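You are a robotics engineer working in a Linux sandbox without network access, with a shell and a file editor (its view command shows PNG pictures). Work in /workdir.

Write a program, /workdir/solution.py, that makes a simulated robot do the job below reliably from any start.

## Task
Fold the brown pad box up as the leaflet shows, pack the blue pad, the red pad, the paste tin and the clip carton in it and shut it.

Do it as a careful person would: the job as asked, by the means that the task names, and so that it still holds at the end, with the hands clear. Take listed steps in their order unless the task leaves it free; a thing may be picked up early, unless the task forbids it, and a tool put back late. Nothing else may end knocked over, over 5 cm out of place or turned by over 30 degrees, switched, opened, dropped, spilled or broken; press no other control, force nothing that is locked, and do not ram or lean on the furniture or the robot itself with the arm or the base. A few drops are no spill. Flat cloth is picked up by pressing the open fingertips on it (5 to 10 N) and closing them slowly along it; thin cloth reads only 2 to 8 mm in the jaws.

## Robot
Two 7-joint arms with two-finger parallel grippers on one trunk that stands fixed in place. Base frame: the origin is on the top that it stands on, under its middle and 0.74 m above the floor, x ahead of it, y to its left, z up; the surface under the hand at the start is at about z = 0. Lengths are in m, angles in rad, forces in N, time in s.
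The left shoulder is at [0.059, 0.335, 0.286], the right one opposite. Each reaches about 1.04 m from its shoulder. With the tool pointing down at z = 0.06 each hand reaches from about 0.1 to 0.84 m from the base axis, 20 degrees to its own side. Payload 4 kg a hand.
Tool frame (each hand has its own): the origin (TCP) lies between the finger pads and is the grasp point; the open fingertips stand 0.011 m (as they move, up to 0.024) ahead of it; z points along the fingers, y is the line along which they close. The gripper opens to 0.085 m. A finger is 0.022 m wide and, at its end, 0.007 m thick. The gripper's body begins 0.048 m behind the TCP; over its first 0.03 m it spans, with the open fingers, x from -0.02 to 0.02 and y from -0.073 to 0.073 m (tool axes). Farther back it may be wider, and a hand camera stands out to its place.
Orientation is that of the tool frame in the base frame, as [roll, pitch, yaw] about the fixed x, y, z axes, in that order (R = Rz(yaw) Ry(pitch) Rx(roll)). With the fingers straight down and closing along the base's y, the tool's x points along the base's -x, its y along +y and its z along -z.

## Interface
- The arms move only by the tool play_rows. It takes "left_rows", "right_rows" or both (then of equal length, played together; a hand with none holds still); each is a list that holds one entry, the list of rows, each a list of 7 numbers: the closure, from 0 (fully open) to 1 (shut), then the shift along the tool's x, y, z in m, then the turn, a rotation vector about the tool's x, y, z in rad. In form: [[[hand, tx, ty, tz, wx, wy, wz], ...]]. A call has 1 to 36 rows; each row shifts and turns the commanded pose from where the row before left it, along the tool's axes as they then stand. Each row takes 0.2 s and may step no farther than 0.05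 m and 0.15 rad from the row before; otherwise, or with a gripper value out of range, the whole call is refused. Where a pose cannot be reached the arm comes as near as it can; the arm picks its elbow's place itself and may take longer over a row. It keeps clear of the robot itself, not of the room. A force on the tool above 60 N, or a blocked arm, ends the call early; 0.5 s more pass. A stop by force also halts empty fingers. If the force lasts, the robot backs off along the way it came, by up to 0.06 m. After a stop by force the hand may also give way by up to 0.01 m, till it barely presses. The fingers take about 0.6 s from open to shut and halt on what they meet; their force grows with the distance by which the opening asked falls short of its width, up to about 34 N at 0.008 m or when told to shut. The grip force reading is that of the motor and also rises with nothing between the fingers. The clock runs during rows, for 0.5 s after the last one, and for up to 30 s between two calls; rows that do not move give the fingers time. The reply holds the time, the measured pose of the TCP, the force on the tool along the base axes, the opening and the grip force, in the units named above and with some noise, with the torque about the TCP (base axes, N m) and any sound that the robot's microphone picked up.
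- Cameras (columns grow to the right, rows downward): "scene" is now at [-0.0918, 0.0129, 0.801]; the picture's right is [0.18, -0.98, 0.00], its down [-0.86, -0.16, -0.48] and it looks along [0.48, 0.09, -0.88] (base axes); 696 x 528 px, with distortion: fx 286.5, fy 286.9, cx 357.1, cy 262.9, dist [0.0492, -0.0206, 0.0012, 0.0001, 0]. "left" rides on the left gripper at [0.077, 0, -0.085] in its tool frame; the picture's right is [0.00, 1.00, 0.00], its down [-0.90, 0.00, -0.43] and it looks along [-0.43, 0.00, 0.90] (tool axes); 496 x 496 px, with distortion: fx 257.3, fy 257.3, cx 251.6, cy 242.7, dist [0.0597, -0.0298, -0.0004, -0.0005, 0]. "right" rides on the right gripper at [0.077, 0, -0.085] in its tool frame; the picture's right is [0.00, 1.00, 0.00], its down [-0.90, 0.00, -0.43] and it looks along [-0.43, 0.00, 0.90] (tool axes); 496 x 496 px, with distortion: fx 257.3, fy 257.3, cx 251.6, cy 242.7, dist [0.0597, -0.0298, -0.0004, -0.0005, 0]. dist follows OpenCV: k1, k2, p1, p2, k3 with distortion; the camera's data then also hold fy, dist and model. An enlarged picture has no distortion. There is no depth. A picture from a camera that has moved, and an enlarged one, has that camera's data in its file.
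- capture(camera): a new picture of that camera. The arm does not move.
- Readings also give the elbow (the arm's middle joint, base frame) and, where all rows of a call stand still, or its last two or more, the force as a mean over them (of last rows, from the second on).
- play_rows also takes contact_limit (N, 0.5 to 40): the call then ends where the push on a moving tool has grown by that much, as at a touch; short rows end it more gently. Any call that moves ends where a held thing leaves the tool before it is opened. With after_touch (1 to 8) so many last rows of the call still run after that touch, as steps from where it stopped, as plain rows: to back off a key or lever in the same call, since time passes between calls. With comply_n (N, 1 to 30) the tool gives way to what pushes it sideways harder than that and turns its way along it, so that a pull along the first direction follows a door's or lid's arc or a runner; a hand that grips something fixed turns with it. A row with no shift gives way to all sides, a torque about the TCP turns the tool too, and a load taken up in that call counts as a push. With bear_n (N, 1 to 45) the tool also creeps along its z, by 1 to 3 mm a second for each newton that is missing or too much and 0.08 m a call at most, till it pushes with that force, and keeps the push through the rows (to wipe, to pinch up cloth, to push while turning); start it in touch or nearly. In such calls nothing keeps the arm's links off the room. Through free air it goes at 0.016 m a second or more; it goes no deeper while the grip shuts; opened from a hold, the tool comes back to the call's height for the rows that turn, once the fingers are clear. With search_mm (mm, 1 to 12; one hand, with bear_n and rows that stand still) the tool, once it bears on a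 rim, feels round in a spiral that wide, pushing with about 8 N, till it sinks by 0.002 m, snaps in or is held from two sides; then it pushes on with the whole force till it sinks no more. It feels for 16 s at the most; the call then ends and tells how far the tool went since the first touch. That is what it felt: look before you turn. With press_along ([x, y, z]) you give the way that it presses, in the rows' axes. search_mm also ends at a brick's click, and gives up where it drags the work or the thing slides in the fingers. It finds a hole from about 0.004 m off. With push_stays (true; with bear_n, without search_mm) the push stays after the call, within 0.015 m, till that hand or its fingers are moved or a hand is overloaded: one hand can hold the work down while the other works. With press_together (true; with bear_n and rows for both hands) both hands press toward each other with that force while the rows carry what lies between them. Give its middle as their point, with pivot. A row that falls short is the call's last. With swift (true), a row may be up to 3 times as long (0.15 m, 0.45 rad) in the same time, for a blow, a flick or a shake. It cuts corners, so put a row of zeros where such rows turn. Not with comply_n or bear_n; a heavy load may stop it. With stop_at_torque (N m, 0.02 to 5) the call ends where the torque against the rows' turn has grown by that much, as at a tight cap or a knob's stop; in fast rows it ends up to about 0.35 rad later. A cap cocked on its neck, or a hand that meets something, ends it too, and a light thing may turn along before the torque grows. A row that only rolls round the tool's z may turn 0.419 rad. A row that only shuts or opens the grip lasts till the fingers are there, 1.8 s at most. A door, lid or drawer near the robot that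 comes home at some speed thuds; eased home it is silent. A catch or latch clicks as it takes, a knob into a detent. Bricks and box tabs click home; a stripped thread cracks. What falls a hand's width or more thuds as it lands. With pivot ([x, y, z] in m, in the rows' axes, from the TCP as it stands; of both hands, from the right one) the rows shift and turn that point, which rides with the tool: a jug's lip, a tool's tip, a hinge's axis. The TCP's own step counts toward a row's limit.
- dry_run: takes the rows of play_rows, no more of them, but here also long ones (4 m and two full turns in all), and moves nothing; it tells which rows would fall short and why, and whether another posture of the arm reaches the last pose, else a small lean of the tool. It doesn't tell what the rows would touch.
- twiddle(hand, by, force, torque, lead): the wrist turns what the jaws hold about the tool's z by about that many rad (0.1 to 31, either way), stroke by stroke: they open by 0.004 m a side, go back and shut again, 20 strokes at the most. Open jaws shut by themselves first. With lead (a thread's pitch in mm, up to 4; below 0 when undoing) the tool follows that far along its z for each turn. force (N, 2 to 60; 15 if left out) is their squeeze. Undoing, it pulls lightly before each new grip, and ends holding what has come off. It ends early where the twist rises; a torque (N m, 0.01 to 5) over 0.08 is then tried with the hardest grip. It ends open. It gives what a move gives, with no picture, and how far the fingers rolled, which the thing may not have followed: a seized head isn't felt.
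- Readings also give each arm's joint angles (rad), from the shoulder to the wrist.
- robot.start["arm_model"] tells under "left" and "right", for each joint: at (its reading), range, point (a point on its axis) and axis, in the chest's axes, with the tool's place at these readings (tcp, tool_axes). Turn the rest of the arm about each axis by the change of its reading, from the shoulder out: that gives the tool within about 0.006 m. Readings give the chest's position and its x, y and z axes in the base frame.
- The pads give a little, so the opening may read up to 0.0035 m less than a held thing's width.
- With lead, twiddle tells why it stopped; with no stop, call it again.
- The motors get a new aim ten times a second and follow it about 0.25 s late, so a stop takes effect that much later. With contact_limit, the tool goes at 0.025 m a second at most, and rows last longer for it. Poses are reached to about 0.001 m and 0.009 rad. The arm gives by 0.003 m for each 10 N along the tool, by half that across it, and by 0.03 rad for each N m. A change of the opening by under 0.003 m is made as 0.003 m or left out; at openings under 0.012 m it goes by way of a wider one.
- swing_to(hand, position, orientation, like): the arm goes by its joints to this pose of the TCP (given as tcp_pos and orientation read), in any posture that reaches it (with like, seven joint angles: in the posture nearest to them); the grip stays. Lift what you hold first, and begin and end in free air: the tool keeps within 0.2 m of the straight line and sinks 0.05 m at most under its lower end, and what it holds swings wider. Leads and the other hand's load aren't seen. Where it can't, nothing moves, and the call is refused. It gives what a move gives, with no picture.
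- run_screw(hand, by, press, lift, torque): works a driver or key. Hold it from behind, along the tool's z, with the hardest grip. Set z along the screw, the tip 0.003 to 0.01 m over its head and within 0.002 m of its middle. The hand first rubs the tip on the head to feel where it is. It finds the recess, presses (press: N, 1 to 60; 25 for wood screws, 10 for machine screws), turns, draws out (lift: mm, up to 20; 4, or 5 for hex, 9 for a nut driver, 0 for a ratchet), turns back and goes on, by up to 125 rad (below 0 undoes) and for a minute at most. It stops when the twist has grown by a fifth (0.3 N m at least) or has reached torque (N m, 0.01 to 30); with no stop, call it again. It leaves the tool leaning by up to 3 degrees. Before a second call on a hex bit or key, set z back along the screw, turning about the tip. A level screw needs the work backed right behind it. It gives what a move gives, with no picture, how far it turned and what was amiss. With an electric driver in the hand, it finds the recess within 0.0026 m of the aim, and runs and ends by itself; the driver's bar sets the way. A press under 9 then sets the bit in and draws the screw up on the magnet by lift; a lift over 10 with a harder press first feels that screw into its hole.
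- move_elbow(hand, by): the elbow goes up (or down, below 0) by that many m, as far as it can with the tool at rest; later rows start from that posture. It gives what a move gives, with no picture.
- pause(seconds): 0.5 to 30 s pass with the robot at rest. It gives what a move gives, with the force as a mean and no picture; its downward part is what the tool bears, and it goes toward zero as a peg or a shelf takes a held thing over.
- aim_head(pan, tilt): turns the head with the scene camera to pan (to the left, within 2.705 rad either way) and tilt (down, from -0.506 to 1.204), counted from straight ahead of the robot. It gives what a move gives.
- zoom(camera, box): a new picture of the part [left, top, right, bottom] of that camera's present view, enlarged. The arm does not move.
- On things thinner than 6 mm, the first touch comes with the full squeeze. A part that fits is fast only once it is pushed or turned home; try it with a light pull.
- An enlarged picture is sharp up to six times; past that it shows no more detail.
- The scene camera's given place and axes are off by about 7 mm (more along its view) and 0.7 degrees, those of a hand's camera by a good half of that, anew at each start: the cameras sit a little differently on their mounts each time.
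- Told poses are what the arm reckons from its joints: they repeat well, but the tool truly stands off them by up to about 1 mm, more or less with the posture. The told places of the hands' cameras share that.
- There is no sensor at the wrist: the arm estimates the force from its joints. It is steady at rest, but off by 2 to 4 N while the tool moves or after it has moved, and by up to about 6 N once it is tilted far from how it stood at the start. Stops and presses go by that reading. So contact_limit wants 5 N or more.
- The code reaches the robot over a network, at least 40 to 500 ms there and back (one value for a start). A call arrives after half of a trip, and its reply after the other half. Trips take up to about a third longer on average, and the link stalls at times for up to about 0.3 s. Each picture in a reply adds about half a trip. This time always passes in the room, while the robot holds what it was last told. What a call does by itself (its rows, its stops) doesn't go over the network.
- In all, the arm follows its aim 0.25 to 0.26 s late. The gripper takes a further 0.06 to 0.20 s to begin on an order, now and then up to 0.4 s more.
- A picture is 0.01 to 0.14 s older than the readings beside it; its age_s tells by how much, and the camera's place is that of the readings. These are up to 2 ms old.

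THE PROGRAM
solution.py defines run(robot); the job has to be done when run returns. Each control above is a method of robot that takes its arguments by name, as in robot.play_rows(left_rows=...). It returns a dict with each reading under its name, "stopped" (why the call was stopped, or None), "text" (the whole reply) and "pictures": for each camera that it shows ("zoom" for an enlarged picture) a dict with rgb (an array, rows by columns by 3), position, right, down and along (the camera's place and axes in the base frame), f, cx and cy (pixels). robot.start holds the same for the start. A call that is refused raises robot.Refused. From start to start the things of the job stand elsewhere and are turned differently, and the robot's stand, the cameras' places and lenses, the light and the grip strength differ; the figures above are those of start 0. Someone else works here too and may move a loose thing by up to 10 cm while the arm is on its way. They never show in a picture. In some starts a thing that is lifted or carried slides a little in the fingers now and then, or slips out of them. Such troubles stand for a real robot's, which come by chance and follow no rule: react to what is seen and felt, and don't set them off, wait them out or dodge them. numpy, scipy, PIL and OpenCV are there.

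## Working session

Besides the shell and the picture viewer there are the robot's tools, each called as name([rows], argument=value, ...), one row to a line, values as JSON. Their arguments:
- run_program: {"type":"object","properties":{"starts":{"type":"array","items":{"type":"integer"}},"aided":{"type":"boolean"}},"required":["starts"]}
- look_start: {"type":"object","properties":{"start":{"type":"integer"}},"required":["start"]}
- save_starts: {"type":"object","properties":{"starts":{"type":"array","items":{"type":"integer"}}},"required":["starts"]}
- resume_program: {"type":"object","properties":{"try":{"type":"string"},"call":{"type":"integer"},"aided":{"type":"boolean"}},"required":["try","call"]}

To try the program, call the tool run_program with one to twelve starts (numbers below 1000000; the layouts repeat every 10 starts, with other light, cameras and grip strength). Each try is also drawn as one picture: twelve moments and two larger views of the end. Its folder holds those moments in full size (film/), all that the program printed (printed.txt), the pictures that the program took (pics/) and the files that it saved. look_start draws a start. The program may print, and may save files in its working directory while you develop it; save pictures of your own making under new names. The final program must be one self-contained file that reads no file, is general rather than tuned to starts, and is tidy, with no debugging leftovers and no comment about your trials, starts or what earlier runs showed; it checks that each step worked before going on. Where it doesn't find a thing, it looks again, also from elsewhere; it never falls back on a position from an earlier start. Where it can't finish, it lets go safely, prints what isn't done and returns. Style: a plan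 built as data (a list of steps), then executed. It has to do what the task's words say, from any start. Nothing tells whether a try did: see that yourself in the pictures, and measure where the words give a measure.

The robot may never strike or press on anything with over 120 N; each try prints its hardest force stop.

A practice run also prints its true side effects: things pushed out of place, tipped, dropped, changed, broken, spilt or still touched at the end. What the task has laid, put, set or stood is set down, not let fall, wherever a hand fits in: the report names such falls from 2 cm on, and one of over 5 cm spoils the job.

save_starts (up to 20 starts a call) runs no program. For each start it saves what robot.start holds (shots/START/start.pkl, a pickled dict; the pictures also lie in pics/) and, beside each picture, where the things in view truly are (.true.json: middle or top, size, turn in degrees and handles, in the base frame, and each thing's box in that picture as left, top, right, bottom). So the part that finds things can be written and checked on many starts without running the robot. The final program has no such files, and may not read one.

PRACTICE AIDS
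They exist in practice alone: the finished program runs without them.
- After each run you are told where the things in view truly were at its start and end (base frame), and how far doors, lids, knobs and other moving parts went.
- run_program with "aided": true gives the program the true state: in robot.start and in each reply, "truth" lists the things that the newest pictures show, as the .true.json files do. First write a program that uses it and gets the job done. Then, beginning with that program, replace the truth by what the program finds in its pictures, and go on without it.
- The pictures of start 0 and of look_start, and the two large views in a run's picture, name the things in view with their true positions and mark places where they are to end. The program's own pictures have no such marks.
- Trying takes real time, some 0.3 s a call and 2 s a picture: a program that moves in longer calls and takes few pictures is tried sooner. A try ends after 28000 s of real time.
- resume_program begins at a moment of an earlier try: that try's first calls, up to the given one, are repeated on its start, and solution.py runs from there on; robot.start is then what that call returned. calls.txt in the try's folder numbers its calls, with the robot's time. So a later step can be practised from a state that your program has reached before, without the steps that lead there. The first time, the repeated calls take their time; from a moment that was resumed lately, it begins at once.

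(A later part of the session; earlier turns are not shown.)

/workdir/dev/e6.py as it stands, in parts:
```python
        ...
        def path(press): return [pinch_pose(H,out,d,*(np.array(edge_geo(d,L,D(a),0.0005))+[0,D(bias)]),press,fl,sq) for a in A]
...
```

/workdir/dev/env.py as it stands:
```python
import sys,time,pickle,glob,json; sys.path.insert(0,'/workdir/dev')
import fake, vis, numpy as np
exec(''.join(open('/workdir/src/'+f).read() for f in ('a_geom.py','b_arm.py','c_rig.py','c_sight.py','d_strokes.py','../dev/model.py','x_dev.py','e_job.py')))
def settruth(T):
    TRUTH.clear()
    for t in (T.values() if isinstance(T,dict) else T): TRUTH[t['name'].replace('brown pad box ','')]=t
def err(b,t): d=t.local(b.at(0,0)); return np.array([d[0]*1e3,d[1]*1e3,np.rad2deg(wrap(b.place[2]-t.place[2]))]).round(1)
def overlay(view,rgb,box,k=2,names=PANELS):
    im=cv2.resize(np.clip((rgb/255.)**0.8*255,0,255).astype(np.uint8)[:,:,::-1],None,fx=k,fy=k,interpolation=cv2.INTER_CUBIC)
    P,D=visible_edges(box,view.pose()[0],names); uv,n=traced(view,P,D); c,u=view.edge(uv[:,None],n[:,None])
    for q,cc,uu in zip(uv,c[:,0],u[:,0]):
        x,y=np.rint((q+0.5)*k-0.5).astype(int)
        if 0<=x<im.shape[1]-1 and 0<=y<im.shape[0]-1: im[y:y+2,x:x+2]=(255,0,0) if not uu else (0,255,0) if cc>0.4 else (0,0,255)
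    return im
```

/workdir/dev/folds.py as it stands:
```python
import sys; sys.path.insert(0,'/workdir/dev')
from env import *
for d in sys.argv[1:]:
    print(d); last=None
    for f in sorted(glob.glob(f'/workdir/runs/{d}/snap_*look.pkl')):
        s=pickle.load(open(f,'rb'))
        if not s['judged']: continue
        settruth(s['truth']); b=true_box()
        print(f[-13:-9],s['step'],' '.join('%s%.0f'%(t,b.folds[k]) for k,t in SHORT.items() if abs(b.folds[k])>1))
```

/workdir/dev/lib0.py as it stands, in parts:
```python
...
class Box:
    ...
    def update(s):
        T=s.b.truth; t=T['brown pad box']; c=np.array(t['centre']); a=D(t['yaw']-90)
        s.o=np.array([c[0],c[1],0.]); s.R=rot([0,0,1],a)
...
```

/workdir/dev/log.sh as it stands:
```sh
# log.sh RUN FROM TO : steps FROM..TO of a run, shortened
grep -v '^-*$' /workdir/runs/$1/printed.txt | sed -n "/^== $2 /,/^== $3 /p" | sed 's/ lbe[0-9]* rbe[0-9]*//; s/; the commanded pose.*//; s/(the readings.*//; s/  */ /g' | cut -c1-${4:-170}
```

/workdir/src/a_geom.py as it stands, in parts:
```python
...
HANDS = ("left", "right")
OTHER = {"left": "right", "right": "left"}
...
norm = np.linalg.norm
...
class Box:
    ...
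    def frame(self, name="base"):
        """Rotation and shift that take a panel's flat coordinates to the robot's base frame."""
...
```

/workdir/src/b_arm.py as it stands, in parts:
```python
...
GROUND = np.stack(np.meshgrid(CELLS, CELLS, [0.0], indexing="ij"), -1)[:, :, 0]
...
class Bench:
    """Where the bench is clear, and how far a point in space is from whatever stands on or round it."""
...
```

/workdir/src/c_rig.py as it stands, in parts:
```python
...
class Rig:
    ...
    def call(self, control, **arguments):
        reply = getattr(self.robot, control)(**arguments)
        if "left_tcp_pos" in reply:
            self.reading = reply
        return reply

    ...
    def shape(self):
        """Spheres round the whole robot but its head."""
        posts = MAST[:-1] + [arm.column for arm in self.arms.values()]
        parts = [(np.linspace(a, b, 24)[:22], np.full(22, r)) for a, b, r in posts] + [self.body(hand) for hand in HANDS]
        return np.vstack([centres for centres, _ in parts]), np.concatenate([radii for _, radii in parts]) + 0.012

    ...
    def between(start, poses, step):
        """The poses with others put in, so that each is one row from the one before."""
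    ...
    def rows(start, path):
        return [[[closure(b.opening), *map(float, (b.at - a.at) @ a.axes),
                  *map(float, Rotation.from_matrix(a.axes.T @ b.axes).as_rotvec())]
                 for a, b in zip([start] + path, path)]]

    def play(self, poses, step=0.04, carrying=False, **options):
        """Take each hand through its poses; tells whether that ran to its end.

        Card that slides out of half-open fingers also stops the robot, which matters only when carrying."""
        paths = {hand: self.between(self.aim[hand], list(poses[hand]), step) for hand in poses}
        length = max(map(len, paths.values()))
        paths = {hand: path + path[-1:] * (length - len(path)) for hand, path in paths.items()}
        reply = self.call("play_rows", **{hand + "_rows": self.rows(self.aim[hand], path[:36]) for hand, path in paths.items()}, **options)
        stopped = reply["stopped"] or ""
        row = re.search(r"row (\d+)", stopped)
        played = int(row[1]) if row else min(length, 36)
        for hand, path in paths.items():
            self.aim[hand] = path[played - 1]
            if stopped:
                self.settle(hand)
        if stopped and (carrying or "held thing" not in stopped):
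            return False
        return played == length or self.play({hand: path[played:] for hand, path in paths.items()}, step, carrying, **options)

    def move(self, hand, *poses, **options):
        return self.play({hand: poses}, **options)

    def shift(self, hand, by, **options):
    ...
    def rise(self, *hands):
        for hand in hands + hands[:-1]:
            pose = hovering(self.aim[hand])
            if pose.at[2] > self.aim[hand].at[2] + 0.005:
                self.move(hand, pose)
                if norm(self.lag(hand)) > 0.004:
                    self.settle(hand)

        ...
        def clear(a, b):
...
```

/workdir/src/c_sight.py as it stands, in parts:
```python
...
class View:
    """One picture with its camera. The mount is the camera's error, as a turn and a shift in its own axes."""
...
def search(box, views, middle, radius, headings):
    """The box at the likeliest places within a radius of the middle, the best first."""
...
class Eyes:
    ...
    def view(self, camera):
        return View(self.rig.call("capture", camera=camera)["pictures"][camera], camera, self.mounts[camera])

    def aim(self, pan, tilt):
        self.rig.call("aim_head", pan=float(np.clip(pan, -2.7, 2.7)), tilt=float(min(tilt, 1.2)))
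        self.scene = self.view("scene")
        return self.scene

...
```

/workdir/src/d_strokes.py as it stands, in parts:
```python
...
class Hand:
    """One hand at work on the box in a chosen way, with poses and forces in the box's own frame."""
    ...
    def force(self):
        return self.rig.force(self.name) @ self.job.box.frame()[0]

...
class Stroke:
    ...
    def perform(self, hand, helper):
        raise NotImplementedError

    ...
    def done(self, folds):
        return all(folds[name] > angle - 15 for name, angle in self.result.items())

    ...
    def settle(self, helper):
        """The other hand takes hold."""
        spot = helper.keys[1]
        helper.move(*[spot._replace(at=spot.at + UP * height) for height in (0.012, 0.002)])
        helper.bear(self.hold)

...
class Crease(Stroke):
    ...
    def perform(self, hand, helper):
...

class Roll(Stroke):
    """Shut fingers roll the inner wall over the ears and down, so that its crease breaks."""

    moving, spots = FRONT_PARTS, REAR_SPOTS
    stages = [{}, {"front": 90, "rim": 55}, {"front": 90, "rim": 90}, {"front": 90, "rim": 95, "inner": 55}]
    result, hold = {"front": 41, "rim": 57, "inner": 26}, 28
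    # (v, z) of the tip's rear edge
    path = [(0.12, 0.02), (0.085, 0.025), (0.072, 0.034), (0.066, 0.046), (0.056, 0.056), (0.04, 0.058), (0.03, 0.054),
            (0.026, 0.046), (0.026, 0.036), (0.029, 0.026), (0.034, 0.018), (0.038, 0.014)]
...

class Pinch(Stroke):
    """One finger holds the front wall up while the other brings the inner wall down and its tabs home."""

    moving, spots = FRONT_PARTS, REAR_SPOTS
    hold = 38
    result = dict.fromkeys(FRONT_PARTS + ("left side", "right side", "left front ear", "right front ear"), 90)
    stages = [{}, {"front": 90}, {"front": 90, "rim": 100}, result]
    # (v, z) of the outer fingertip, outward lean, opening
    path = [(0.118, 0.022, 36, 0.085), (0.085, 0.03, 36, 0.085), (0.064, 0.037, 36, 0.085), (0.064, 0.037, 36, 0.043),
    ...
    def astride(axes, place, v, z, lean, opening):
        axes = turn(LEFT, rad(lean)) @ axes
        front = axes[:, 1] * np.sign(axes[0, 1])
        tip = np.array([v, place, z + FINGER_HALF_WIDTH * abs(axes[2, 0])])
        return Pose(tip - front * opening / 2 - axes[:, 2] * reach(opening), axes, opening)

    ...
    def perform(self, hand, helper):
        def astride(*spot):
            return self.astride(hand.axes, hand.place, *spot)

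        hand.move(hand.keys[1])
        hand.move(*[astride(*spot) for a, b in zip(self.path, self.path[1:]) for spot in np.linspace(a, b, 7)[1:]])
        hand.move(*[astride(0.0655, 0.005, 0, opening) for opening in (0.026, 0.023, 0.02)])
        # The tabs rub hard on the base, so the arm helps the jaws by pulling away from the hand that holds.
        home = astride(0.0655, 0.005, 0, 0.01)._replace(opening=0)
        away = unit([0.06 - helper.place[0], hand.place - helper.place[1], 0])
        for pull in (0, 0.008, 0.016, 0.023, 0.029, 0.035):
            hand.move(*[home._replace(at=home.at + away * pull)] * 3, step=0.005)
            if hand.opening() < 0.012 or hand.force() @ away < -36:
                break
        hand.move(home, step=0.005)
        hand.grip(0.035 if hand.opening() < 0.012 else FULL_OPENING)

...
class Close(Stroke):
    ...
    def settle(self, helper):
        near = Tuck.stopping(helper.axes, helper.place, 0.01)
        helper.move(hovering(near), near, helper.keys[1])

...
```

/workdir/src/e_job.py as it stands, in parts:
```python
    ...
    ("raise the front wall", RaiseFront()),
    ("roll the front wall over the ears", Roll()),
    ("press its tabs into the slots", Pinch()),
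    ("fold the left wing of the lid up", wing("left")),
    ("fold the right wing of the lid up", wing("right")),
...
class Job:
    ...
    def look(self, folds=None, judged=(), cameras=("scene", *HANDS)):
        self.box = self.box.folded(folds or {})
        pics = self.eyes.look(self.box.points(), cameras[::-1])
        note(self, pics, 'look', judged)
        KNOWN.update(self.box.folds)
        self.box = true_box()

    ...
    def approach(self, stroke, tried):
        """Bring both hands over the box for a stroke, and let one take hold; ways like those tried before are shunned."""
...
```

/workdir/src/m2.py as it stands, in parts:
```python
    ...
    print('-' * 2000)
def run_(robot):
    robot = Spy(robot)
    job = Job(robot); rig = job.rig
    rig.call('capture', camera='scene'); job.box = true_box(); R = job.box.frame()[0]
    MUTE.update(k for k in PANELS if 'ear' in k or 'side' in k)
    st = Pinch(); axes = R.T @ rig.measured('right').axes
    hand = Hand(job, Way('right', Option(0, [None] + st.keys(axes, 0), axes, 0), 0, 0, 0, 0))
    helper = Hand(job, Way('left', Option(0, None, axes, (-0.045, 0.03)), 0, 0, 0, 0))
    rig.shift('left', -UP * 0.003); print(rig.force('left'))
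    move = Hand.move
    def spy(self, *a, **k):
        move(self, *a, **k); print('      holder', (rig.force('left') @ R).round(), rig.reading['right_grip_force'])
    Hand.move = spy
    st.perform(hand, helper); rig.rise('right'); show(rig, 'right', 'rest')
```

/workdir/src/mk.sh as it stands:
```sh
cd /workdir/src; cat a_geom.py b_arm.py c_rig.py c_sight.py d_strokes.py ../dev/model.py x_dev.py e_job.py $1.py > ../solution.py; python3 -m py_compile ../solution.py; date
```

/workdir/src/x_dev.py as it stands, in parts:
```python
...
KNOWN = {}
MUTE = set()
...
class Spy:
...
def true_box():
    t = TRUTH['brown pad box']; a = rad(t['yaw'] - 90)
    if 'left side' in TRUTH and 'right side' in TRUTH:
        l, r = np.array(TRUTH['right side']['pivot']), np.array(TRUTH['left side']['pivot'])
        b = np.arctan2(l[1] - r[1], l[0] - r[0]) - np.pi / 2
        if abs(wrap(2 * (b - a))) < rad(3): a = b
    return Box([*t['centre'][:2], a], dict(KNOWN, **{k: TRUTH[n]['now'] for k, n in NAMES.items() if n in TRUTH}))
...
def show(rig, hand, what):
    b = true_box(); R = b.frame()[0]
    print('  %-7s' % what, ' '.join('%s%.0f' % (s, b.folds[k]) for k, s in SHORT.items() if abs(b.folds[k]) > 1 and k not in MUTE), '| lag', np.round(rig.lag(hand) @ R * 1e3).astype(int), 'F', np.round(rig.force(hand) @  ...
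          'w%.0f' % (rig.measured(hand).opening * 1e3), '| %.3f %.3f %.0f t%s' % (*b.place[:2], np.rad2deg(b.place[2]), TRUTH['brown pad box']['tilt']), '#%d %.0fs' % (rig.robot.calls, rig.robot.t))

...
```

```bash
cd /workdir; sh dev/log.sh 052_start17 0 7 130 | grep -v "foll\|costs\|sett" | cut -c1-110 | head -60;  sh dev/log.sh 052_start17 0 1 130 | tail -12; python3 dev/folds.py 052_start13 | head -14
```

```text
== 0 fold the left side up #147
 right z[-0.46 0.17 -0.87] x[0.1 1. 0.2] -0.04 c1.4 left z[ 0.18 -0.18 -0.97] x[-0.7 -0.7 -0. ] (0.035, -0.035
 swing off like by 0.17 [ 0.991 -0.016 -0.621 1.864 0.068 0.97 0.803] [ 0.819 -0.009 -0.794 1.859 0.074 0.974 
 beyond -0.003
 REST lS84 lfe-21 lbe-23 | lag [0 0 0] F [-1 1 0] w0 | -0.225 -0.259 -116 t0 #186 323s
== 1 fold the right side up #186
 right z[ 0. 0. -1.] x[ 0. -1. 0.] 0 c0.5 left z[ 0.18 -0.18 -0.97] x[-0.7 -0.7 -0. ] (0, 0.035) c0.3
 dry left hand would fall short: row 1, 2, 3 (row 1: the arm would meet the other arm; short by 0.067 m and 0.
slide [-0.225 -0.259 -2.033] -> [-0.225 -0.25 -2.094] [('left', (-0.03, 0.119, 0.03))] 0.4
 perf1587 lS84 lfe-21 lbe-23 | lag [ 0 -1 -1] F [0 1 2] w30 | -0.225 -0.259 -116 t0 #200 350s
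 perf1589 lS90 lfe-21 lbe-23 | lag [0 0 0] F [1 0 1] w3 | -0.225 -0.249 -120 t0 #202 353s
 right z[ 0. 0. -1.] x[ 0. -1. 0.] 0 c0.6 left z[ 0.26 -0. -0.97] x[ 1. -0. 0.3] (0, 0.035) c0.4
 swing off like by 0.18 [-0.995 0.045 -0.234 1.801 -0.044 1.312 0.555] [-0.826 0.04 -0.051 1.807 -0.058 1.31 0
 beyond -0.0008149981624260352
 REST lS84 rS84 lfe-21 rfe-25 lbe-23 rbe-25 | lag [0 0 0] F [-1 1 -1] w0 | -0.225 -0.252 -120 t0 #252 422s
== 2 turn the left front ear in #252
 right z[-0.56 0. -0.83] x[ 0. 1. -0.] None c1.5 left z[ 0. 0. -1.] x[1. 0. 0.] (-0.04, 0) c0.4
 perf1259 lS84 rS84 lfe-21 rfe-25 lbe-23 rbe-25 | lag [0 1 0] F [-2 4 2] w0 | -0.225 -0.253 -120 t0 #279 472s
 perf1260 lS80 rS84 lfe146 rfe-25 lbe-23 rbe-25 | lag [0 0 1] F [-1 2 2] w0 | -0.226 -0.253 -120 t0 #280 480s
 perf1261 lS79 rS84 lfe74 rfe-25 lbe-23 rbe-25 | lag [0 0 0] F [-2 3 2] w0 | -0.226 -0.254 -120 t0 #281 482s
 REST lS79 rS84 lfe74 rfe-25 lbe-23 rbe-25 | lag [-1 0 0] F [-1 2 2] w0 | -0.226 -0.253 -120 t0 #286 484s
== 3 turn the right front ear in #286
 right z[-0.17 0. -0.98] x[-0. -1. 0.] None c0.8 left z[ 0. 0. -1.] x[1. 0. 0.] (-0.04, 0.035) c0.2
 perf1259 lS79 rS84 lfe74 rfe-25 lbe-23 rbe-25 | lag [-1 0 -1] F [-2 1 1] w0 | -0.226 -0.254 -120 t0 #301 502s
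 perf1260 lS79 rS81 lfe74 rfe147 lbe-23 rbe-25 | lag [0 1 0] F [2 2 0] w0 | -0.226 -0.255 -120 t0 #302 509s
 perf1261 lS79 rS80 lfe74 rfe74 lbe-23 rbe-25 | lag [0 0 0] F [-1 2 0] w0 | -0.226 -0.255 -120 t0 #303 511s
 REST lS79 rS80 lfe74 rfe74 lbe-23 rbe-25 | lag [0 0 0] F [0 2 0] w0 | -0.226 -0.254 -120 t0 #308 513s
== 4 turn the left back ear in #308
slide [-0.226 -0.254 -2.095] -> [-0.2 -0.3 -1.571] [('left', (-0.03, 0.119, 0.03))] 0.3
 perf1587 lS79 rS80 lfe74 rfe74 lbe-23 rbe-25 | lag [0 0 0] F [-1 0 2] w30 | -0.226 -0.254 -120 t0 #317 525s
 perf1589 lS90 rS80 lfe74 rfe74 lbe-23 rbe-25 | lag [0 0 0] F [-1 1 0] w3 | -0.200 -0.300 -90 t0 #319 529s
 left z[ 0. 0. -1.] x[-0. -1. 0.] None c0.5 right z[-0.18 0.18 -0.97] x[ 0.7 -0.7 -0.3] (0.035, -0.035) c0.3
 perf1259 lS84 rS80 lfe74 rfe74 lbe-23 rbe-25 | lag [1 0 1] F [1 0 2] w0 | -0.201 -0.300 -90 t0 #338 549s
 perf1260 lS81 rS80 lfe74 rfe74-25 | lag [0 0 0] F [ 1 -2 2] w0 | -0.201 -0.300 -90 t0 #339 556s
 perf1261 lS81 rS80 lfe74 rfe74-25 | lag [0 0 1] F [ 0 -2 2] w0 | -0.201 -0.300 -90 t0 #340 558s
 REST lS81 rS80 lfe74 rfe74-25 | lag [0 0 0] F [ 1 -1 1] w0 | -0.201 -0.300 -90 t0 #345 560s
== 5 turn the right back ear in #345
 right z[ 0. 0. -1.] x[-0. -1. 0.] None c0.6 left z[ 0.18 -0.18 -0.97] x[ 0.7 -0.7 0.3] (0, 0.035) c0.3
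 perf1259 lS81 rS80 lfe74 rfe74-25 | lag [0 0 0] F [-1 2 0] w0 | -0.201 -0.301 -90 t0 #360 576s
 perf1260 lS81 rS79 lfe74 rfe74 | lag [0 0 1] F [1 3 0] w0 | -0.202 -0.302 -90 t0 #361 584s
 perf1261 lS81 rS79 lfe74 rfe74 | lag [-1 0 0] F [1 2 0] w0 | -0.202 -0.302 -90 t0 #362 586s
 REST lS81 rS79 lfe74 rfe74 | lag [-1 0 0] F [1 1 0] w0 | -0.201 -0.301 -90 t0 #367 588s
== 6 crease the top of the front wall #367
 right z[ 0. 0.26 -0.97] x[1. 0. 0.] 0 c0.3 left z[-0. -0.26 -0.97] x[-0. -1. 0.3] (-0.04, 0) c0.3
 beyond 0.00041539729978747053
 REST R63 I3 lS81 rS80 lfe74 rfe74 | lag [ 0 -1 0] F [ 0 1 -1] w0 | -0.203 -0.303 -90 t0 #396 621s
== 7 raise the front wall #396
 foll1186 | lag [-1 7 2] F [ 2 19 7] w0 | -0.225 -0.260 -117 t0 #168 304s
 foll1186 lS4 | lag [-1 7 0] F [ 1 18 2] w0 | -0.227 -0.260 -117 t0 #169 305s
 foll1186 lS4 | lag [-1 5 -1] F [-1 13 1] w0 | -0.227 -0.260 -116 t0 #170 306s
 foll1186 lS15 | lag [-1 5 -1] F [-1 11 -2] w0 | -0.227 -0.260 -116 t0 #171 307s
 foll1186 lS33 | lag [-1 6 0] F [ 0 12 3] w0 | -0.227 -0.260 -116 t0 #172 308s
 foll1186 lS21 | lag [-1 0 0] F [0 1 0] w0 | -0.227 -0.260 -116 t0 #173 310s
 beyond -0.003
 foll1186 lS21 | lag [-1 0 1] F [0 2 0] w0 | -0.227 -0.260 -116 t0 #174 311s
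 foll1186 lS136 lfe-3 lbe-3 | lag [0 3 1] F [1 8 4] w0 | -0.227 -0.260 -117 t0 #175 314s
 foll1186 lS84 lfe-21 lbe-23 | lag [0 0 1] F [-2 0 2] w0 | -0.227 -0.261 -117 t0 #181 320s
 REST lS84 lfe-21 lbe-23 | lag [0 0 0] F [-1 1 0] w0 | -0.225 -0.259 -116 t0 #186 323s
== 1 fold the right side up #186
052_start13
0219 0 lS84 lfe-18 lbe-21
0254 1 lS84 rS85 lfe-18 rfe-30 lbe-21 rbe-30
0277 2 lS80 rS85 lfe74 rfe-30 lbe-21 rbe-30
0300 3 lS80 rS79 lfe74 rfe73 lbe-21 rbe-30
0335 4 lS80 rS86 lfe73 rfe73 lbe83 rbe-30
0356 5 lS80 rS80 lfe73 rfe73 lbe82 rbe83
0385 6 R64 I1 lS81 rS81 lfe74 rfe73 lbe82 rbe83
0409 7 F45 R45 lS76 rS76 lfe74 rfe73 lbe82 rbe83
0433 8 F44 R59 I11 lS83 rS84 lfe80 rfe80 lbe82 rbe83
0465 8 F41 R54 I24 lS84 rS85 lfe80 rfe81 lbe82 rbe83
0500 9 F51 R59 I40 lS84 rS85 lfe83 rfe83 lbe82 rbe83
0537 9 F52 R58 I59 lS86 rS86 lfe84 rfe84 lbe82 rbe82
0571 9 F89 R81 I98 lS89 rS89 lfe90 rfe90 lbe82 rbe82
```

```bash
cd /workdir; cat src/m4.py src/m5.py; sed -n 415,462p runs/052_start17/calls.txt | cut -c1-90; cat dev/pano3.py
```

```text
def run(robot):
    KNOWN.update(TRAY); MUTE.update(TRAY); MUTE.update(['left wing', 'right wing']); KNOWN.update({'back': 88, 'lid': 79, 'tuck': 104, 'left wing': 97, 'right wing': 97})
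    robot = Spy(robot); robot.capture(camera='scene'); robot.capture(camera='left'); robot.capture(camera='right')
    job = Job(robot); rig, box = job.rig, job.box
    A, B = sorted(HANDS, key=lambda h: box.local(rig.aim[h].at)[0])
    show(rig, B, 'start')
    rig.shift(B, box.way(0.001, 0)); show(rig, B, 'relax')
    axes = rig.aim[A].axes
    rig.move(A, Close.backing(box, axes, 0, 0.028, 0.006), Close.backing(box, axes, 0, 0.075, 0.006), stylus(box.at(-0.01, 0, 0.075), axes, UP), stylus(box.at(-0.01, 0, 0.056), axes, UP)); show(rig, A, 'over')
    rig.shift(B, box.way(0.03, 0, 0.005)); show(rig, B, 'away')
    for z in (0.051, 0.046, 0.043):
        rig.move(A, stylus(box.at(-0.01, 0, z), axes, UP), step=0.004); show(rig, A, 'z%.3f' % z)
    rig.shift(A, UP * 0.01, step=0.003); show(rig, A, 'up')
    rig.shift(A, UP * 0.1); show(rig, A, 'up')
    for k in range(3):
        rig.call('pause', seconds=10); show(rig, B, 'wait')
    for h in HANDS: job.rig.park(h, job.box.standing())
    robot.zoom(camera='scene', box=[310,170,460,320])
def run(robot):
    robot = Spy(robot); rig = Rig(robot)
    pic = robot.capture(camera='scene')['pictures']['scene']; rig.bench = true_bench(); box = true_box()
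    def go(hand, poses):
        m = make_menu([Option(0, [p], None, None) for p in poses])
        for w in ways(rig.arms, hand, m, rig.bench, rig.joints(hand))[:3]:
            if rig.take_places([w], np.zeros((0, 3))): return True
        print('no way', hand)
    for h, y in (('right', -0.55), ('left', 0.55)): go(h, [Pose(np.array([0.42, y, 0.28]), tool_axes(-UP, level(a)), 0.0) for a in np.arange(8) * np.pi / 4]); rig.grip(h, 0)
    uv = proj(pic, box.points()); lo, hi = uv.min(0) - 25, uv.max(0) + 25
    snap(rig, 'zoom', [int(lo[0]), int(lo[1]), int(hi[0]), int(hi[1])], ('scene',))
    for a in (0, np.pi):
        look = box.at(0, 0) * 0.5 + np.array([0.25, -0.1, 0]) * 0.5
        go('left', [Pose(look + level(a + k) * 0.07 + UP * 0.2, tool_axes(-UP, level(a + k)), 0.0) for k in (np.pi / 2,)]); snap(rig, 'calib', None, ('left',))
    go('left', [Pose(np.array([0.08, 0.33 + dy, 0.6]) + [0.25, 0, 0], tool_axes(unit([-0.6, -0.75, 0.25]), UP * s), 0.0) for s in (1,) for dy in (0, 0.05, -0.05)]); snap(rig, 'mast', None, ('left',))
    go('right', [Pose(np.array([-0.12, -0.55 + dy, 0.45]), tool_axes(unit([0, 1, 0.45]), UP * s), 0.0) for s in (1,) for dy in (0, 0.05, -0.05, 0.15)]); snap(rig, 'mast', None, ('right',))
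415 647.8 s play_rows
416 649.0 s play_rows
417 650.2 s play_rows
418 650.3 s capture
419 650.4 s capture
420 650.8 s zoom
421 654.2 s swing_to
422 656.3 s swing_to
423 657.8 s swing_to
424 659.0 s play_rows
425 659.1 s dry_run
426 659.2 s capture
427 659.4 s capture
428 659.6 s zoom
429 661.1 s play_rows
430 662.3 s play_rows
431 663.3 s play_rows
432 664.1 s play_rows
433 664.9 s play_rows
434 665.0 s capture
435 665.2 s zoom
436 666.3 s play_rows
437 671.7 s play_rows
438 672.8 s play_rows
439 675.3 s play_rows
440 676.3 s play_rows
441 677.5 s play_rows
442 677.6 s capture
443 677.8 s capture
444 678.0 s zoom
445 681.2 s swing_to
446 684.5 s swing_to
447 686.4 s swing_to
448 687.8 s play_rows
449 688.0 s dry_run
450 688.0 s capture
451 688.2 s capture
452 688.4 s zoom
453 690.0 s play_rows
454 691.2 s play_rows
455 692.2 s play_rows
456 693.0 s play_rows
457 693.8 s play_rows
458 693.9 s capture
459 694.0 s zoom
460 695.2 s play_rows
461 697.0 s play_rows
462 698.8 s play_rows
import sys; sys.path.insert(0,'/workdir/dev')
from env import *
def bench_of(n):
    st=fake.start(n); settruth(st['truth']); r=fake.Fake(n); rig=Rig(r)
    fs=sorted(glob.glob(f'/workdir/runs/042_start{n}/pics/*_scene.png'))
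    views=[View(vis.load(f),'scene',np.zeros(6)) for f in fs]
    rig.bench=survey(views,rig.shape(),true_board()); return rig
def draw(b):
    im=np.zeros(b.wood.shape+(3,),np.uint8); im[b.wood]=(60,110,150); im[b.things]=(0,0,255); im[b.board]=(0,255,255); im[b.field[...,-1]<0]//=2; im[b.field[...,-1]<0]+=np.uint8([90,0,0])
    return cv2.resize(im[::-1,::-1],None,fx=5,fy=5,interpolation=cv2.INTER_NEAREST)
if __name__=='__main__':
    cv2.imwrite('/tmp/p.png',np.hstack([draw(bench_of(n).bench) for n in (13,14,17)]))
```

```bash
cd /workdir; python3 - <<'E'
import re
p='src/c_rig.py'; s=open(p).read()
old=s[s.index("    def play(self, poses"):s.index("    def move(self, hand, *poses")]
new='''    def play(self, poses, step=0.04, carrying=False, **options):
        """Take each hand through its poses; tells whether that ran to its end.

        Card that slides out of half-open fingers also stops the robot, which matters only when carrying."""
        paths = {hand: self.between(self.aim[hand], list(poses[hand]), step) for hand in poses}
        length = max(map(len, paths.values()))
        paths = {hand: path + path[-1:] * (length - len(path)) for hand, path in paths.items()}
        reply = self.call("play_rows", **{hand + "_rows": self.rows(self.aim[hand], path[:36]) for hand, path in paths.items()}, **options)
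        stopped = reply["stopped"] or ""
        row = re.search(r"row (\\d+)", stopped)
        played = int(row[1]) if row else min(length, 36)
        self.aim.update({hand: path[played - 1] for hand, path in paths.items()})
        if stopped:
            aims = dict(self.aim)
            for hand in HANDS:
                self.settle(hand)
            if carrying or "held thing" not in stopped:
                return False
            self.play({hand: [aims[hand]] for hand in HANDS if hand in paths or norm(aims[hand].at - self.aim[hand].at) > 0.002}, 0.008)
        return played == length or self.play({hand: path[played:] for hand, path in paths.items()}, step, carrying, **options)

'''
s=s.replace(old,new); open(p,'w').write(s)
p='src/d_strokes.py'; s=open(p).read()
s=s.replace('''        hand.move(*[astride(*spot) for a, b in zip(self.path, self.path[1:]) for spot in np.linspace(a, b, 7)[1:]])
''','''        for a, b in zip(self.path, self.path[1:]):
            hand.move(*[astride(*spot) for spot in np.linspace(a, b, 7)[1:]])
''')
open(p,'w').write(s)
open('src/x_dev.py','a').write('''
def resumed(robot, known={}):
    KNOWN.update(known)
    robot = Spy(robot); job = Job(robot)
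    for c in HANDS: job.rig.call('capture', camera=c)
    job.eyes.scene = job.eyes.view('scene')
    job.box = true_box(); job.place = job.box.place
    wood = norm(GROUND, axis=-1) < 0.75
    job.rig.bench = Bench(wood, wood & False, wood & False)
    job.rig.bench.leeway[:] = 1; job.rig.bench.berth[:] = 1
    return job
def run(robot):
    try: run_(robot)
    except Exception as e:
        import traceback; traceback.print_exc(limit=-2, file=sys.stdout)
    print('-' * 2000)
''')
open('src/m2.py','w').write('''def run_(robot):
    job = resumed(robot); rig = job.rig
    MUTE.update(('left back ear', 'right back ear'))
    move = Hand.move
    def spy(self, *a, **k):
        move(self, *a, **k); print('        holder', (rig.force(OTHER[self.name]) @ job.box.frame()[0]).round(), rig.reading[self.name + '_grip_force'])
    Hand.move = spy
    st = Pinch()
    for k in range(2):
        hand, helper = job.approach(st, [])
        st.perform(hand, helper); rig.rise(hand.name, helper.name); job.look(); show(rig, 'right', 'REST')
        if st.done(job.box.folds): break
''')
E
sed -i '1,5d' src/m1.py; head -3 src/m1.py; sh src/mk.sh m2
```

```text
def run_(robot):
    robot = Spy(robot)
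    job = Job(robot)
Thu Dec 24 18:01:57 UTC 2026
```

resume_program(try="052_start17", call=420, aided=true)

```text
start 17: the program ran to its end; ended at 707 s after 40 calls; force stops 0; side effects: none; picture: runs/054_start17/film.png
truly, at the start (base frame, m): brown pad box middle [0.021, -0.182, 0.002], turned 43.0 degrees; blue pad middle [0.354, -0.043, 0.021], turned 50.0 degrees; brown pad box inside top [0.02, -0.181, 0.003], turned 43.0 degrees; red pad middle [0.297, 0.009, 0.021], turned 45.0 degrees; paste tin middle [0.238, 0.062, 0.023], turned 56.0 degrees; clip carton middle [0.183, 0.113, 0.023], turned 52.0 degrees; pad kit board middle [0.268, 0.035, 0.006], turned 48.0 degrees; brown pad box inner wall middle [0.113, -0.281, 0.002], turned to -0.0 degrees (shut 90.0, open 0.0)
truly, at the end (base frame, m): brown pad box middle [-0.205, -0.308, 0.002], turned -1.0 degrees; brown pad box inside top [-0.205, -0.307, 0.003], turned -1.0 degrees; red pad middle [0.297, 0.009, 0.021], turned 45.0 degrees; paste tin middle [0.238, 0.062, 0.023], turned 56.0 degrees; clip carton middle [0.183, 0.113, 0.023], turned 52.0 degrees; brown pad box wall top middle [-0.206, -0.369, 0.045], turned to 80.9 degrees (shut 90.0, open 0.0); brown pad box inner wall middle [-0.206, -0.366, 0.025], turned to 98.1 degrees (shut 90.0, open 0.0); brown pad box front wall middle [-0.206, -0.373, 0.023], turned to 89.4 degrees (shut 90.0, open 0.0); brown pad box right back ear middle [-0.11, -0.245, 0.023], turned to 82.3 degrees (shut 90.0, open 0.0); brown pad box back wall middle [-0.204, -0.223, 0.002], turned to 0.1 degrees (shut 90.0, open 0.0); brown pad box right front ear middle [-0.114, -0.37, 0.023], turned to 89.5 degrees (shut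 90.0, open 0.0); brown pad box right side middle [-0.086, -0.309, 0.023], turned to 89.4 degrees (shut 90.0, open 0.0); brown pad box left side middle [-0.324, -0.307, 0.023], turned to 89.4 degrees (shut 90.0, open 0.0); brown pad box left back ear middle [-0.299, -0.244, 0.023], turned to 84.5 degrees (shut 90.0, open 0.0); brown pad box lid middle [-0.204, -0.142, 0.002], turned to -0.1 degrees (shut 90.0, open 0.0); brown pad box right lid wing middle [-0.073, -0.14, 0.002], turned to 0.2 degrees (shut 90.0, open 0.0)
truly, parts that move: brown pad box inner wall turns from 90 (shut) to 0 (open) degrees: -0 at the start, -5.1 to 108.8 on the way, 98.1 at the end; brown pad box right side turns from 90 (shut) to 0 (open) degrees: 0 at the start, 0 to 152.9 on the way, 89.4 at the end; brown pad box right back ear turns from 90 (shut) to 0 (open) degrees: 0 at the start, -52.4 to 162.1 on the way, 82.3 at the end; brown pad box right front ear turns from 90 (shut) to 0 (open) degrees: -0 at the start, -48.4 to 146 on the way, 89.5 at the end; brown pad box right lid wing turns from 90 (shut) to 0 (open) degrees: 0 at the start, 0 to 0.3 on the way, 0.2 at the end; brown pad box back wall turns from 90 (shut) to 0 (open) degrees: -0 at the start, -0.1 to 0.8 on the way, 0.1 at the end; brown pad box left back ear turns from 90 (shut) to 0 (open) degrees: 0 at the start, -44.9 to 160.3 on the way, 84.5 at the end; brown pad box left side turns from 90 (shut) to 0 (open) degrees: 0 at the start, 0 to 151.7 on the way, 89.4 at the end
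1] w20 | -0.205 -0.314 -90 t0 #32 700s
        holder [ 1.  0. 31.] 17.5
  spy2087 F90 R71 I109 lS90 rS90 lfe90 rfe90 | lag [-3  3 -2] F [-9  7 -1] w10 | -0.206 -0.317 -89 t0 #33 702s
        holder [ 6. -2. 28.] 15.1
  spy2087 F90 R73 I107 lS90 rS90 lfe90 rfe90 | lag [ 6 -3 -1] F [13 -1 -2] w9 | -0.206 -0.312 -90 t1 #34 703s
        holder [-2.  0. 33.] 18.4
    >> heard: click, click
  REST    F89 R81 I98 lS89 rS89 lfe90 rfe90 | lag [ 0  0 -1] F [-2  2  0] w36 | -0.205 -0.308 -90 t0 #40 707s
-----------------------------------------------------------------------------------------------------------------------------------------------------------------------------------------------------------------------------------------------------------------------------------------------------------------------------------------------------------------------------------------------------------------------------------------------------------------------------------------------------------------------------------------------------------------------------------------------------------------------------------------------------------------------------------------------------------------------------------------------------------------------------------------------------------------------------------------------------------------------------------------------------------------------------------------------------------------------------------------------------------------------------------------------------------------------------------------------------------------------------------------------------------------------------------------------------------------------------------------------------------------------------------------------------------------------------------------------------------------------------------------------------------------------------------------------------------------------------------------------------------------------------------------------------------------------------------------------------------------------------------------------------------------------------------------------------------------------------------------------------------------------------------------------------------------------------------------------------------------------------------------------------------------------------------------------------------------------------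---------------------------------------------------------------------------------------------------
```

```bash
cd /workdir; grep -v '^-*$' runs/054_start17/printed.txt | sed 's/  */ /g' | cut -c1-150
```

```text
 costs ['1.1', '1.2', '1.2']
 right z[ 0. 0.26 -0.97] x[-0. -1. -0.3] 0 c0.4 left z[ 0.18 -0.18 -0.97] x[-0.7 0.7 -0.3] (-0.045, 0.03) c0.7
 spy2087 F45 R44 lS76 rS76 lfe74 rfe74 | lag [-1 0 0] F [0 0 1] w0 | -0.203 -0.304 -90 t0 #15 676s
 holder [1. 0. 1.] 18.0
 spy2087 F45 R44 lS76 rS76 lfe74 rfe74 | lag [ 0 -1 0] F [0 4 1] w85 | -0.204 -0.306 -90 t0 #22 681s
 holder [-12. 5. 36.] 0.0
 spy2087 F57 R44 lS75 rS74 lfe78 rfe78 | lag [ 1 -1 0] F [3 1 0] w85 | -0.204 -0.307 -90 t0 #23 683s
 holder [-11. 5. 36.] 0.4
 spy2087 F88 R44 lS75 rS75 lfe96 rfe97 | lag [ 3 -1 -1] F [ 8 2 -3] w85 | -0.204 -0.307 -90 t0 #24 685s
 holder [-11. 5. 36.] 0.6
 spy2087 F83 R55 I2 lS77 rS77 lfe92 rfe92 | lag [3 0 0] F [3 3 3] w52 | -0.205 -0.307 -90 t0 #25 687s
 holder [-10. 4. 36.] 20.5
 spy2087 F80 R71 I5 lS81 rS81 lfe92 rfe92 | lag [2 0 2] F [6 3 8] w50 | -0.205 -0.307 -90 t0 #26 689s
 holder [-10. 4. 36.] 21.3
 spy2087 F79 R86 I8 lS87 rS87 lfe92 rfe92 | lag [1 0 4] F [ 5 2 13] w49 | -0.205 -0.307 -90 t0 #27 691s
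 holder [-10. 4. 36.] 19.8
 spy2087 F79 R89 I22 lS90 rS90 lfe89 rfe89 | lag [1 0 6] F [ 2 2 20] w48 | -0.205 -0.307 -90 t0 #28 693s
 holder [-10. 4. 36.] 18.1
 spy2087 F86 R82 I56 lS90 rS90 lfe89 rfe89 | lag [ 0 -1 0] F [-2 -1 4] w38 | -0.205 -0.307 -90 t0 #29 695s
 holder [-10. 4. 36.] 15.3
 spy2087 F88 R94 I66 lS90 rS90 lfe90 rfe90 | lag [ 2 0 -1] F [ 3 1 -1] w24 | -0.204 -0.310 -90 t1 #30 696s
 holder [-7. 3. 34.] 14.2
 spy2087 F88 R90 I72 lS90 rS90 lfe90 rfe90 | lag [-2 0 -2] F [-5 1 -2] w23 | -0.204 -0.310 -90 t0 #31 698s
 holder [-6. 3. 34.] 19.0
 spy2087 F88 R82 I83 lS90 rS90 lfe90 rfe90 | lag [-4 1 -2] F [-9 5 -1] w20 | -0.205 -0.314 -90 t0 #32 700s
 holder [ 1. 0. 31.] 17.5
 spy2087 F90 R71 I109 lS90 rS90 lfe90 rfe90 | lag [-3 3 -2] F [-9 7 -1] w10 | -0.206 -0.317 -89 t0 #33 702s
 holder [ 6. -2. 28.] 15.1
 spy2087 F90 R73 I107 lS90 rS90 lfe90 rfe90 | lag [ 6 -3 -1] F [13 -1 -2] w9 | -0.206 -0.312 -90 t1 #34 703s
 holder [-2. 0. 33.] 18.4
 >> heard: click, click
 REST F89 R81 I98 lS89 rS89 lfe90 rfe90 | lag [ 0 0 -1] F [-2 2 0] w36 | -0.205 -0.308 -90 t0 #40 707s
```

```bash
cd /workdir; cp src/d_strokes.py src_old/d_strokes_roll.py; python3 - <<'E'
p='src/d_strokes.py'; s=open(p).read()
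s=s[:s.index("class Roll(Stroke)")]+s[s.index("class Pinch(Stroke)"):]
open(p,'w').write(s)
p='src/e_job.py'; s=open(p).read()
s=s.replace('''    ("roll the front wall over the ears", Roll()),
    ("press its tabs into the slots", Pinch()),
''','''    ("roll it over the ears till its tabs sit in the slots", Pinch()),
''')
open(p,'w').write(s)
E
sed -i 's/k == 9/k == 8/g' src/m1.py
cat >> dev/env.py <<'E'
def load(f, mounts=None):
    s=pickle.load(open(f,'rb')); settruth(s['truth']); KNOWN.clear(); KNOWN.update(s['folds'])
    s['rgb']=[cv2.imdecode(p['rgb'],1) for c,p in s['pics']]
    s['views']=[View(dict(p,rgb=rgb),c,(mounts or s['mounts'])[c]) for (c,p),rgb in zip(s['pics'],s['rgb'])]
    s['true']=true_box(); return s
def sheet(ims,name='/tmp/a.png',cols=3,h=500):
    ims=[cv2.resize(i,(int(i.shape[1]*h/i.shape[0]),h),interpolation=cv2.INTER_AREA) for i in ims]
    w=max(i.shape[1] for i in ims); ims=[np.pad(i,((0,0),(0,w-i.shape[1]),(0,0))) for i in ims]
    while len(ims)%cols: ims.append(ims[0]*0)
    cv2.imwrite(name,np.vstack([np.hstack(ims[i:i+cols]) for i in range(0,len(ims),cols)]))
E
ls runs/052_start13/ | grep snap | tr '\n' ' ' | sed 's/snap_//g; s/.pkl//g'; cat dev/search.py | head -30; cat dev/search2.py
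```

```text
0012_round 0015_board 0028_calib 0041_look 0054_look 0067_look 0079_look 0086_look 0098_look 0106_look 0117_look 0124_look 0136_look 0143_look 0153_look 0180_calib 0192_look 0200_look 0219_look 0227_look 0235_look 0254_look 0262_look 0269_look 0277_look 0285_look 0292_look 0300_look 0307_look 0315_look 0322_look 0327_look 0335_look 0342_look 0348_look 0356_look 0364_look 0371_look 0385_look 0392_look 0399_look 0409_look 0418_look 0424_look 0433_look 0448_look 0454_look 0465_look 0472_look 0478_look 0500_look 0508_look 0515_look 0537_look 0549_look 0555_look 0571_look 0578_look 0583_look 0602_look 0609_look 0615_look 0634_look 0644_look 0652_look 0661_look 0668_look 0682_look 0689_look 0696_look 0706_look 0715_look 0723_look 0730_thing 0732_near 0736_held 0740_look 0746_look 0754_thing 0756_near 0760_held 0764_look 0770_look 0775_thing 0777_near 0781_held 0785_look 0791_look 0799_thing 0801_near 0805_held 0809_look 0815_look 0825_look 0828_look 0834_look 0853_look 0859_look import sys,time,pickle; sys.path.insert(0,'/workdir/dev')
import fake, numpy as np
src=''.join(open('/workdir/src/'+f).read() for f in ('a_geom.py','b_arm.py','c_rig.py','d_strokes.py','../dev/model.py','x_dev.py'))
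exec(src)
def strokes():
    S=[Crease(s+' side',(0,0.04,-0.04),145,88,BASE_SPOTS,(s+' front ear',s+' back ear'),25) for s in HANDS]
    S+=[Ear(s+' '+e+' ear',o) for s in HANDS for e,o in (('front',150),('back',165))]
    S+=[Crease('rim',(0,0.03,-0.03),140,64,BASE_SPOTS,('inner','front'),0,20),RaiseFront(),Roll(),Pinch()]
    S+=[Crease(s+' wing',(0,0.012,-0.012),160,97,LID_SPOTS,(),10) for s in HANDS]
    S+=[Crease('tuck',(0,0.04,-0.04,0.075,-0.075),105,41,TUCK_SPOTS,(),0,21),RaiseBack(),Close()]
    return S
def prepare():
    box=ORIGIN; out=[]
    for s in strokes():
        m=s.menu(box); h=s.helper(box).menu(box); sw=s.swept(box)
        out.append((s,m,h,sw)); box=box.folded(s.result)
    return out
def scene(n):
    st=fake.start(n); TRUTH.clear()
    for t in st['truth']: TRUTH[t['name'].replace('brown pad box ','')]=t
    arms={h:Arm(st['arm_model'][h],np.array(st['chest position'])) for h in HANDS}
    return arms,true_bench(),true_box()
def cost(arms,bench,box,item):
    s,m,h,sw=item
    pm=placed(m,box); W={k:ways(arms,k,pm,bench,None,30) for k in HANDS}
    if not any(W.values()): return np.inf
    ph=placed(h,box); f=[]
    for k in HANDS:
        if W[k]: f+=pairs(W[k],ways(arms,OTHER[k],ph,bench,None,300),s)
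    return min([x[0] for x in f],default=np.inf)
import sys; sys.path.insert(0,'/workdir/dev')
from search import *
prep=prepare(); arms,th,on,box=scene(3); things=cKDTree(th)
res=pickle.load(open('/tmp/res3.pkl','rb'))
for c,x,y,a,r in res[int(sys.argv[1])::2]:
    r=rate(arms,things,Box((x,y,rad(a))),prep,True,False); print('%5.1f %.2f %.2f %4d'%(r.sum(),x,y,a),r.round(1),flush=True)
```

```bash
cd /workdir; cat > /tmp/v1.py <<'E'
import sys; sys.path.insert(0,'/workdir/dev')
from env import *
ims=[]
for f in ('0180_calib','0385_look'):
    s=load(f'/workdir/runs/052_start13/snap_{f}.pkl')
    ims+=[overlay(v,r,s['true'],1) for v,r in zip(s['views'],s['rgb'])]
    print([(v.camera,r.shape) for v,r in zip(s['views'],s['rgb'])])
sheet(ims,cols=4,h=480)
E
python3 /tmp/v1.py
```

```text
[('left', (496, 496, 3)), ('left', (496, 496, 3)), ('right', (496, 496, 3)), ('right', (496, 496, 3)), ('scene', (524, 696, 3))]
[('right', (496, 496, 3)), ('left', (496, 496, 3)), ('scene', (524, 696, 3))]
```

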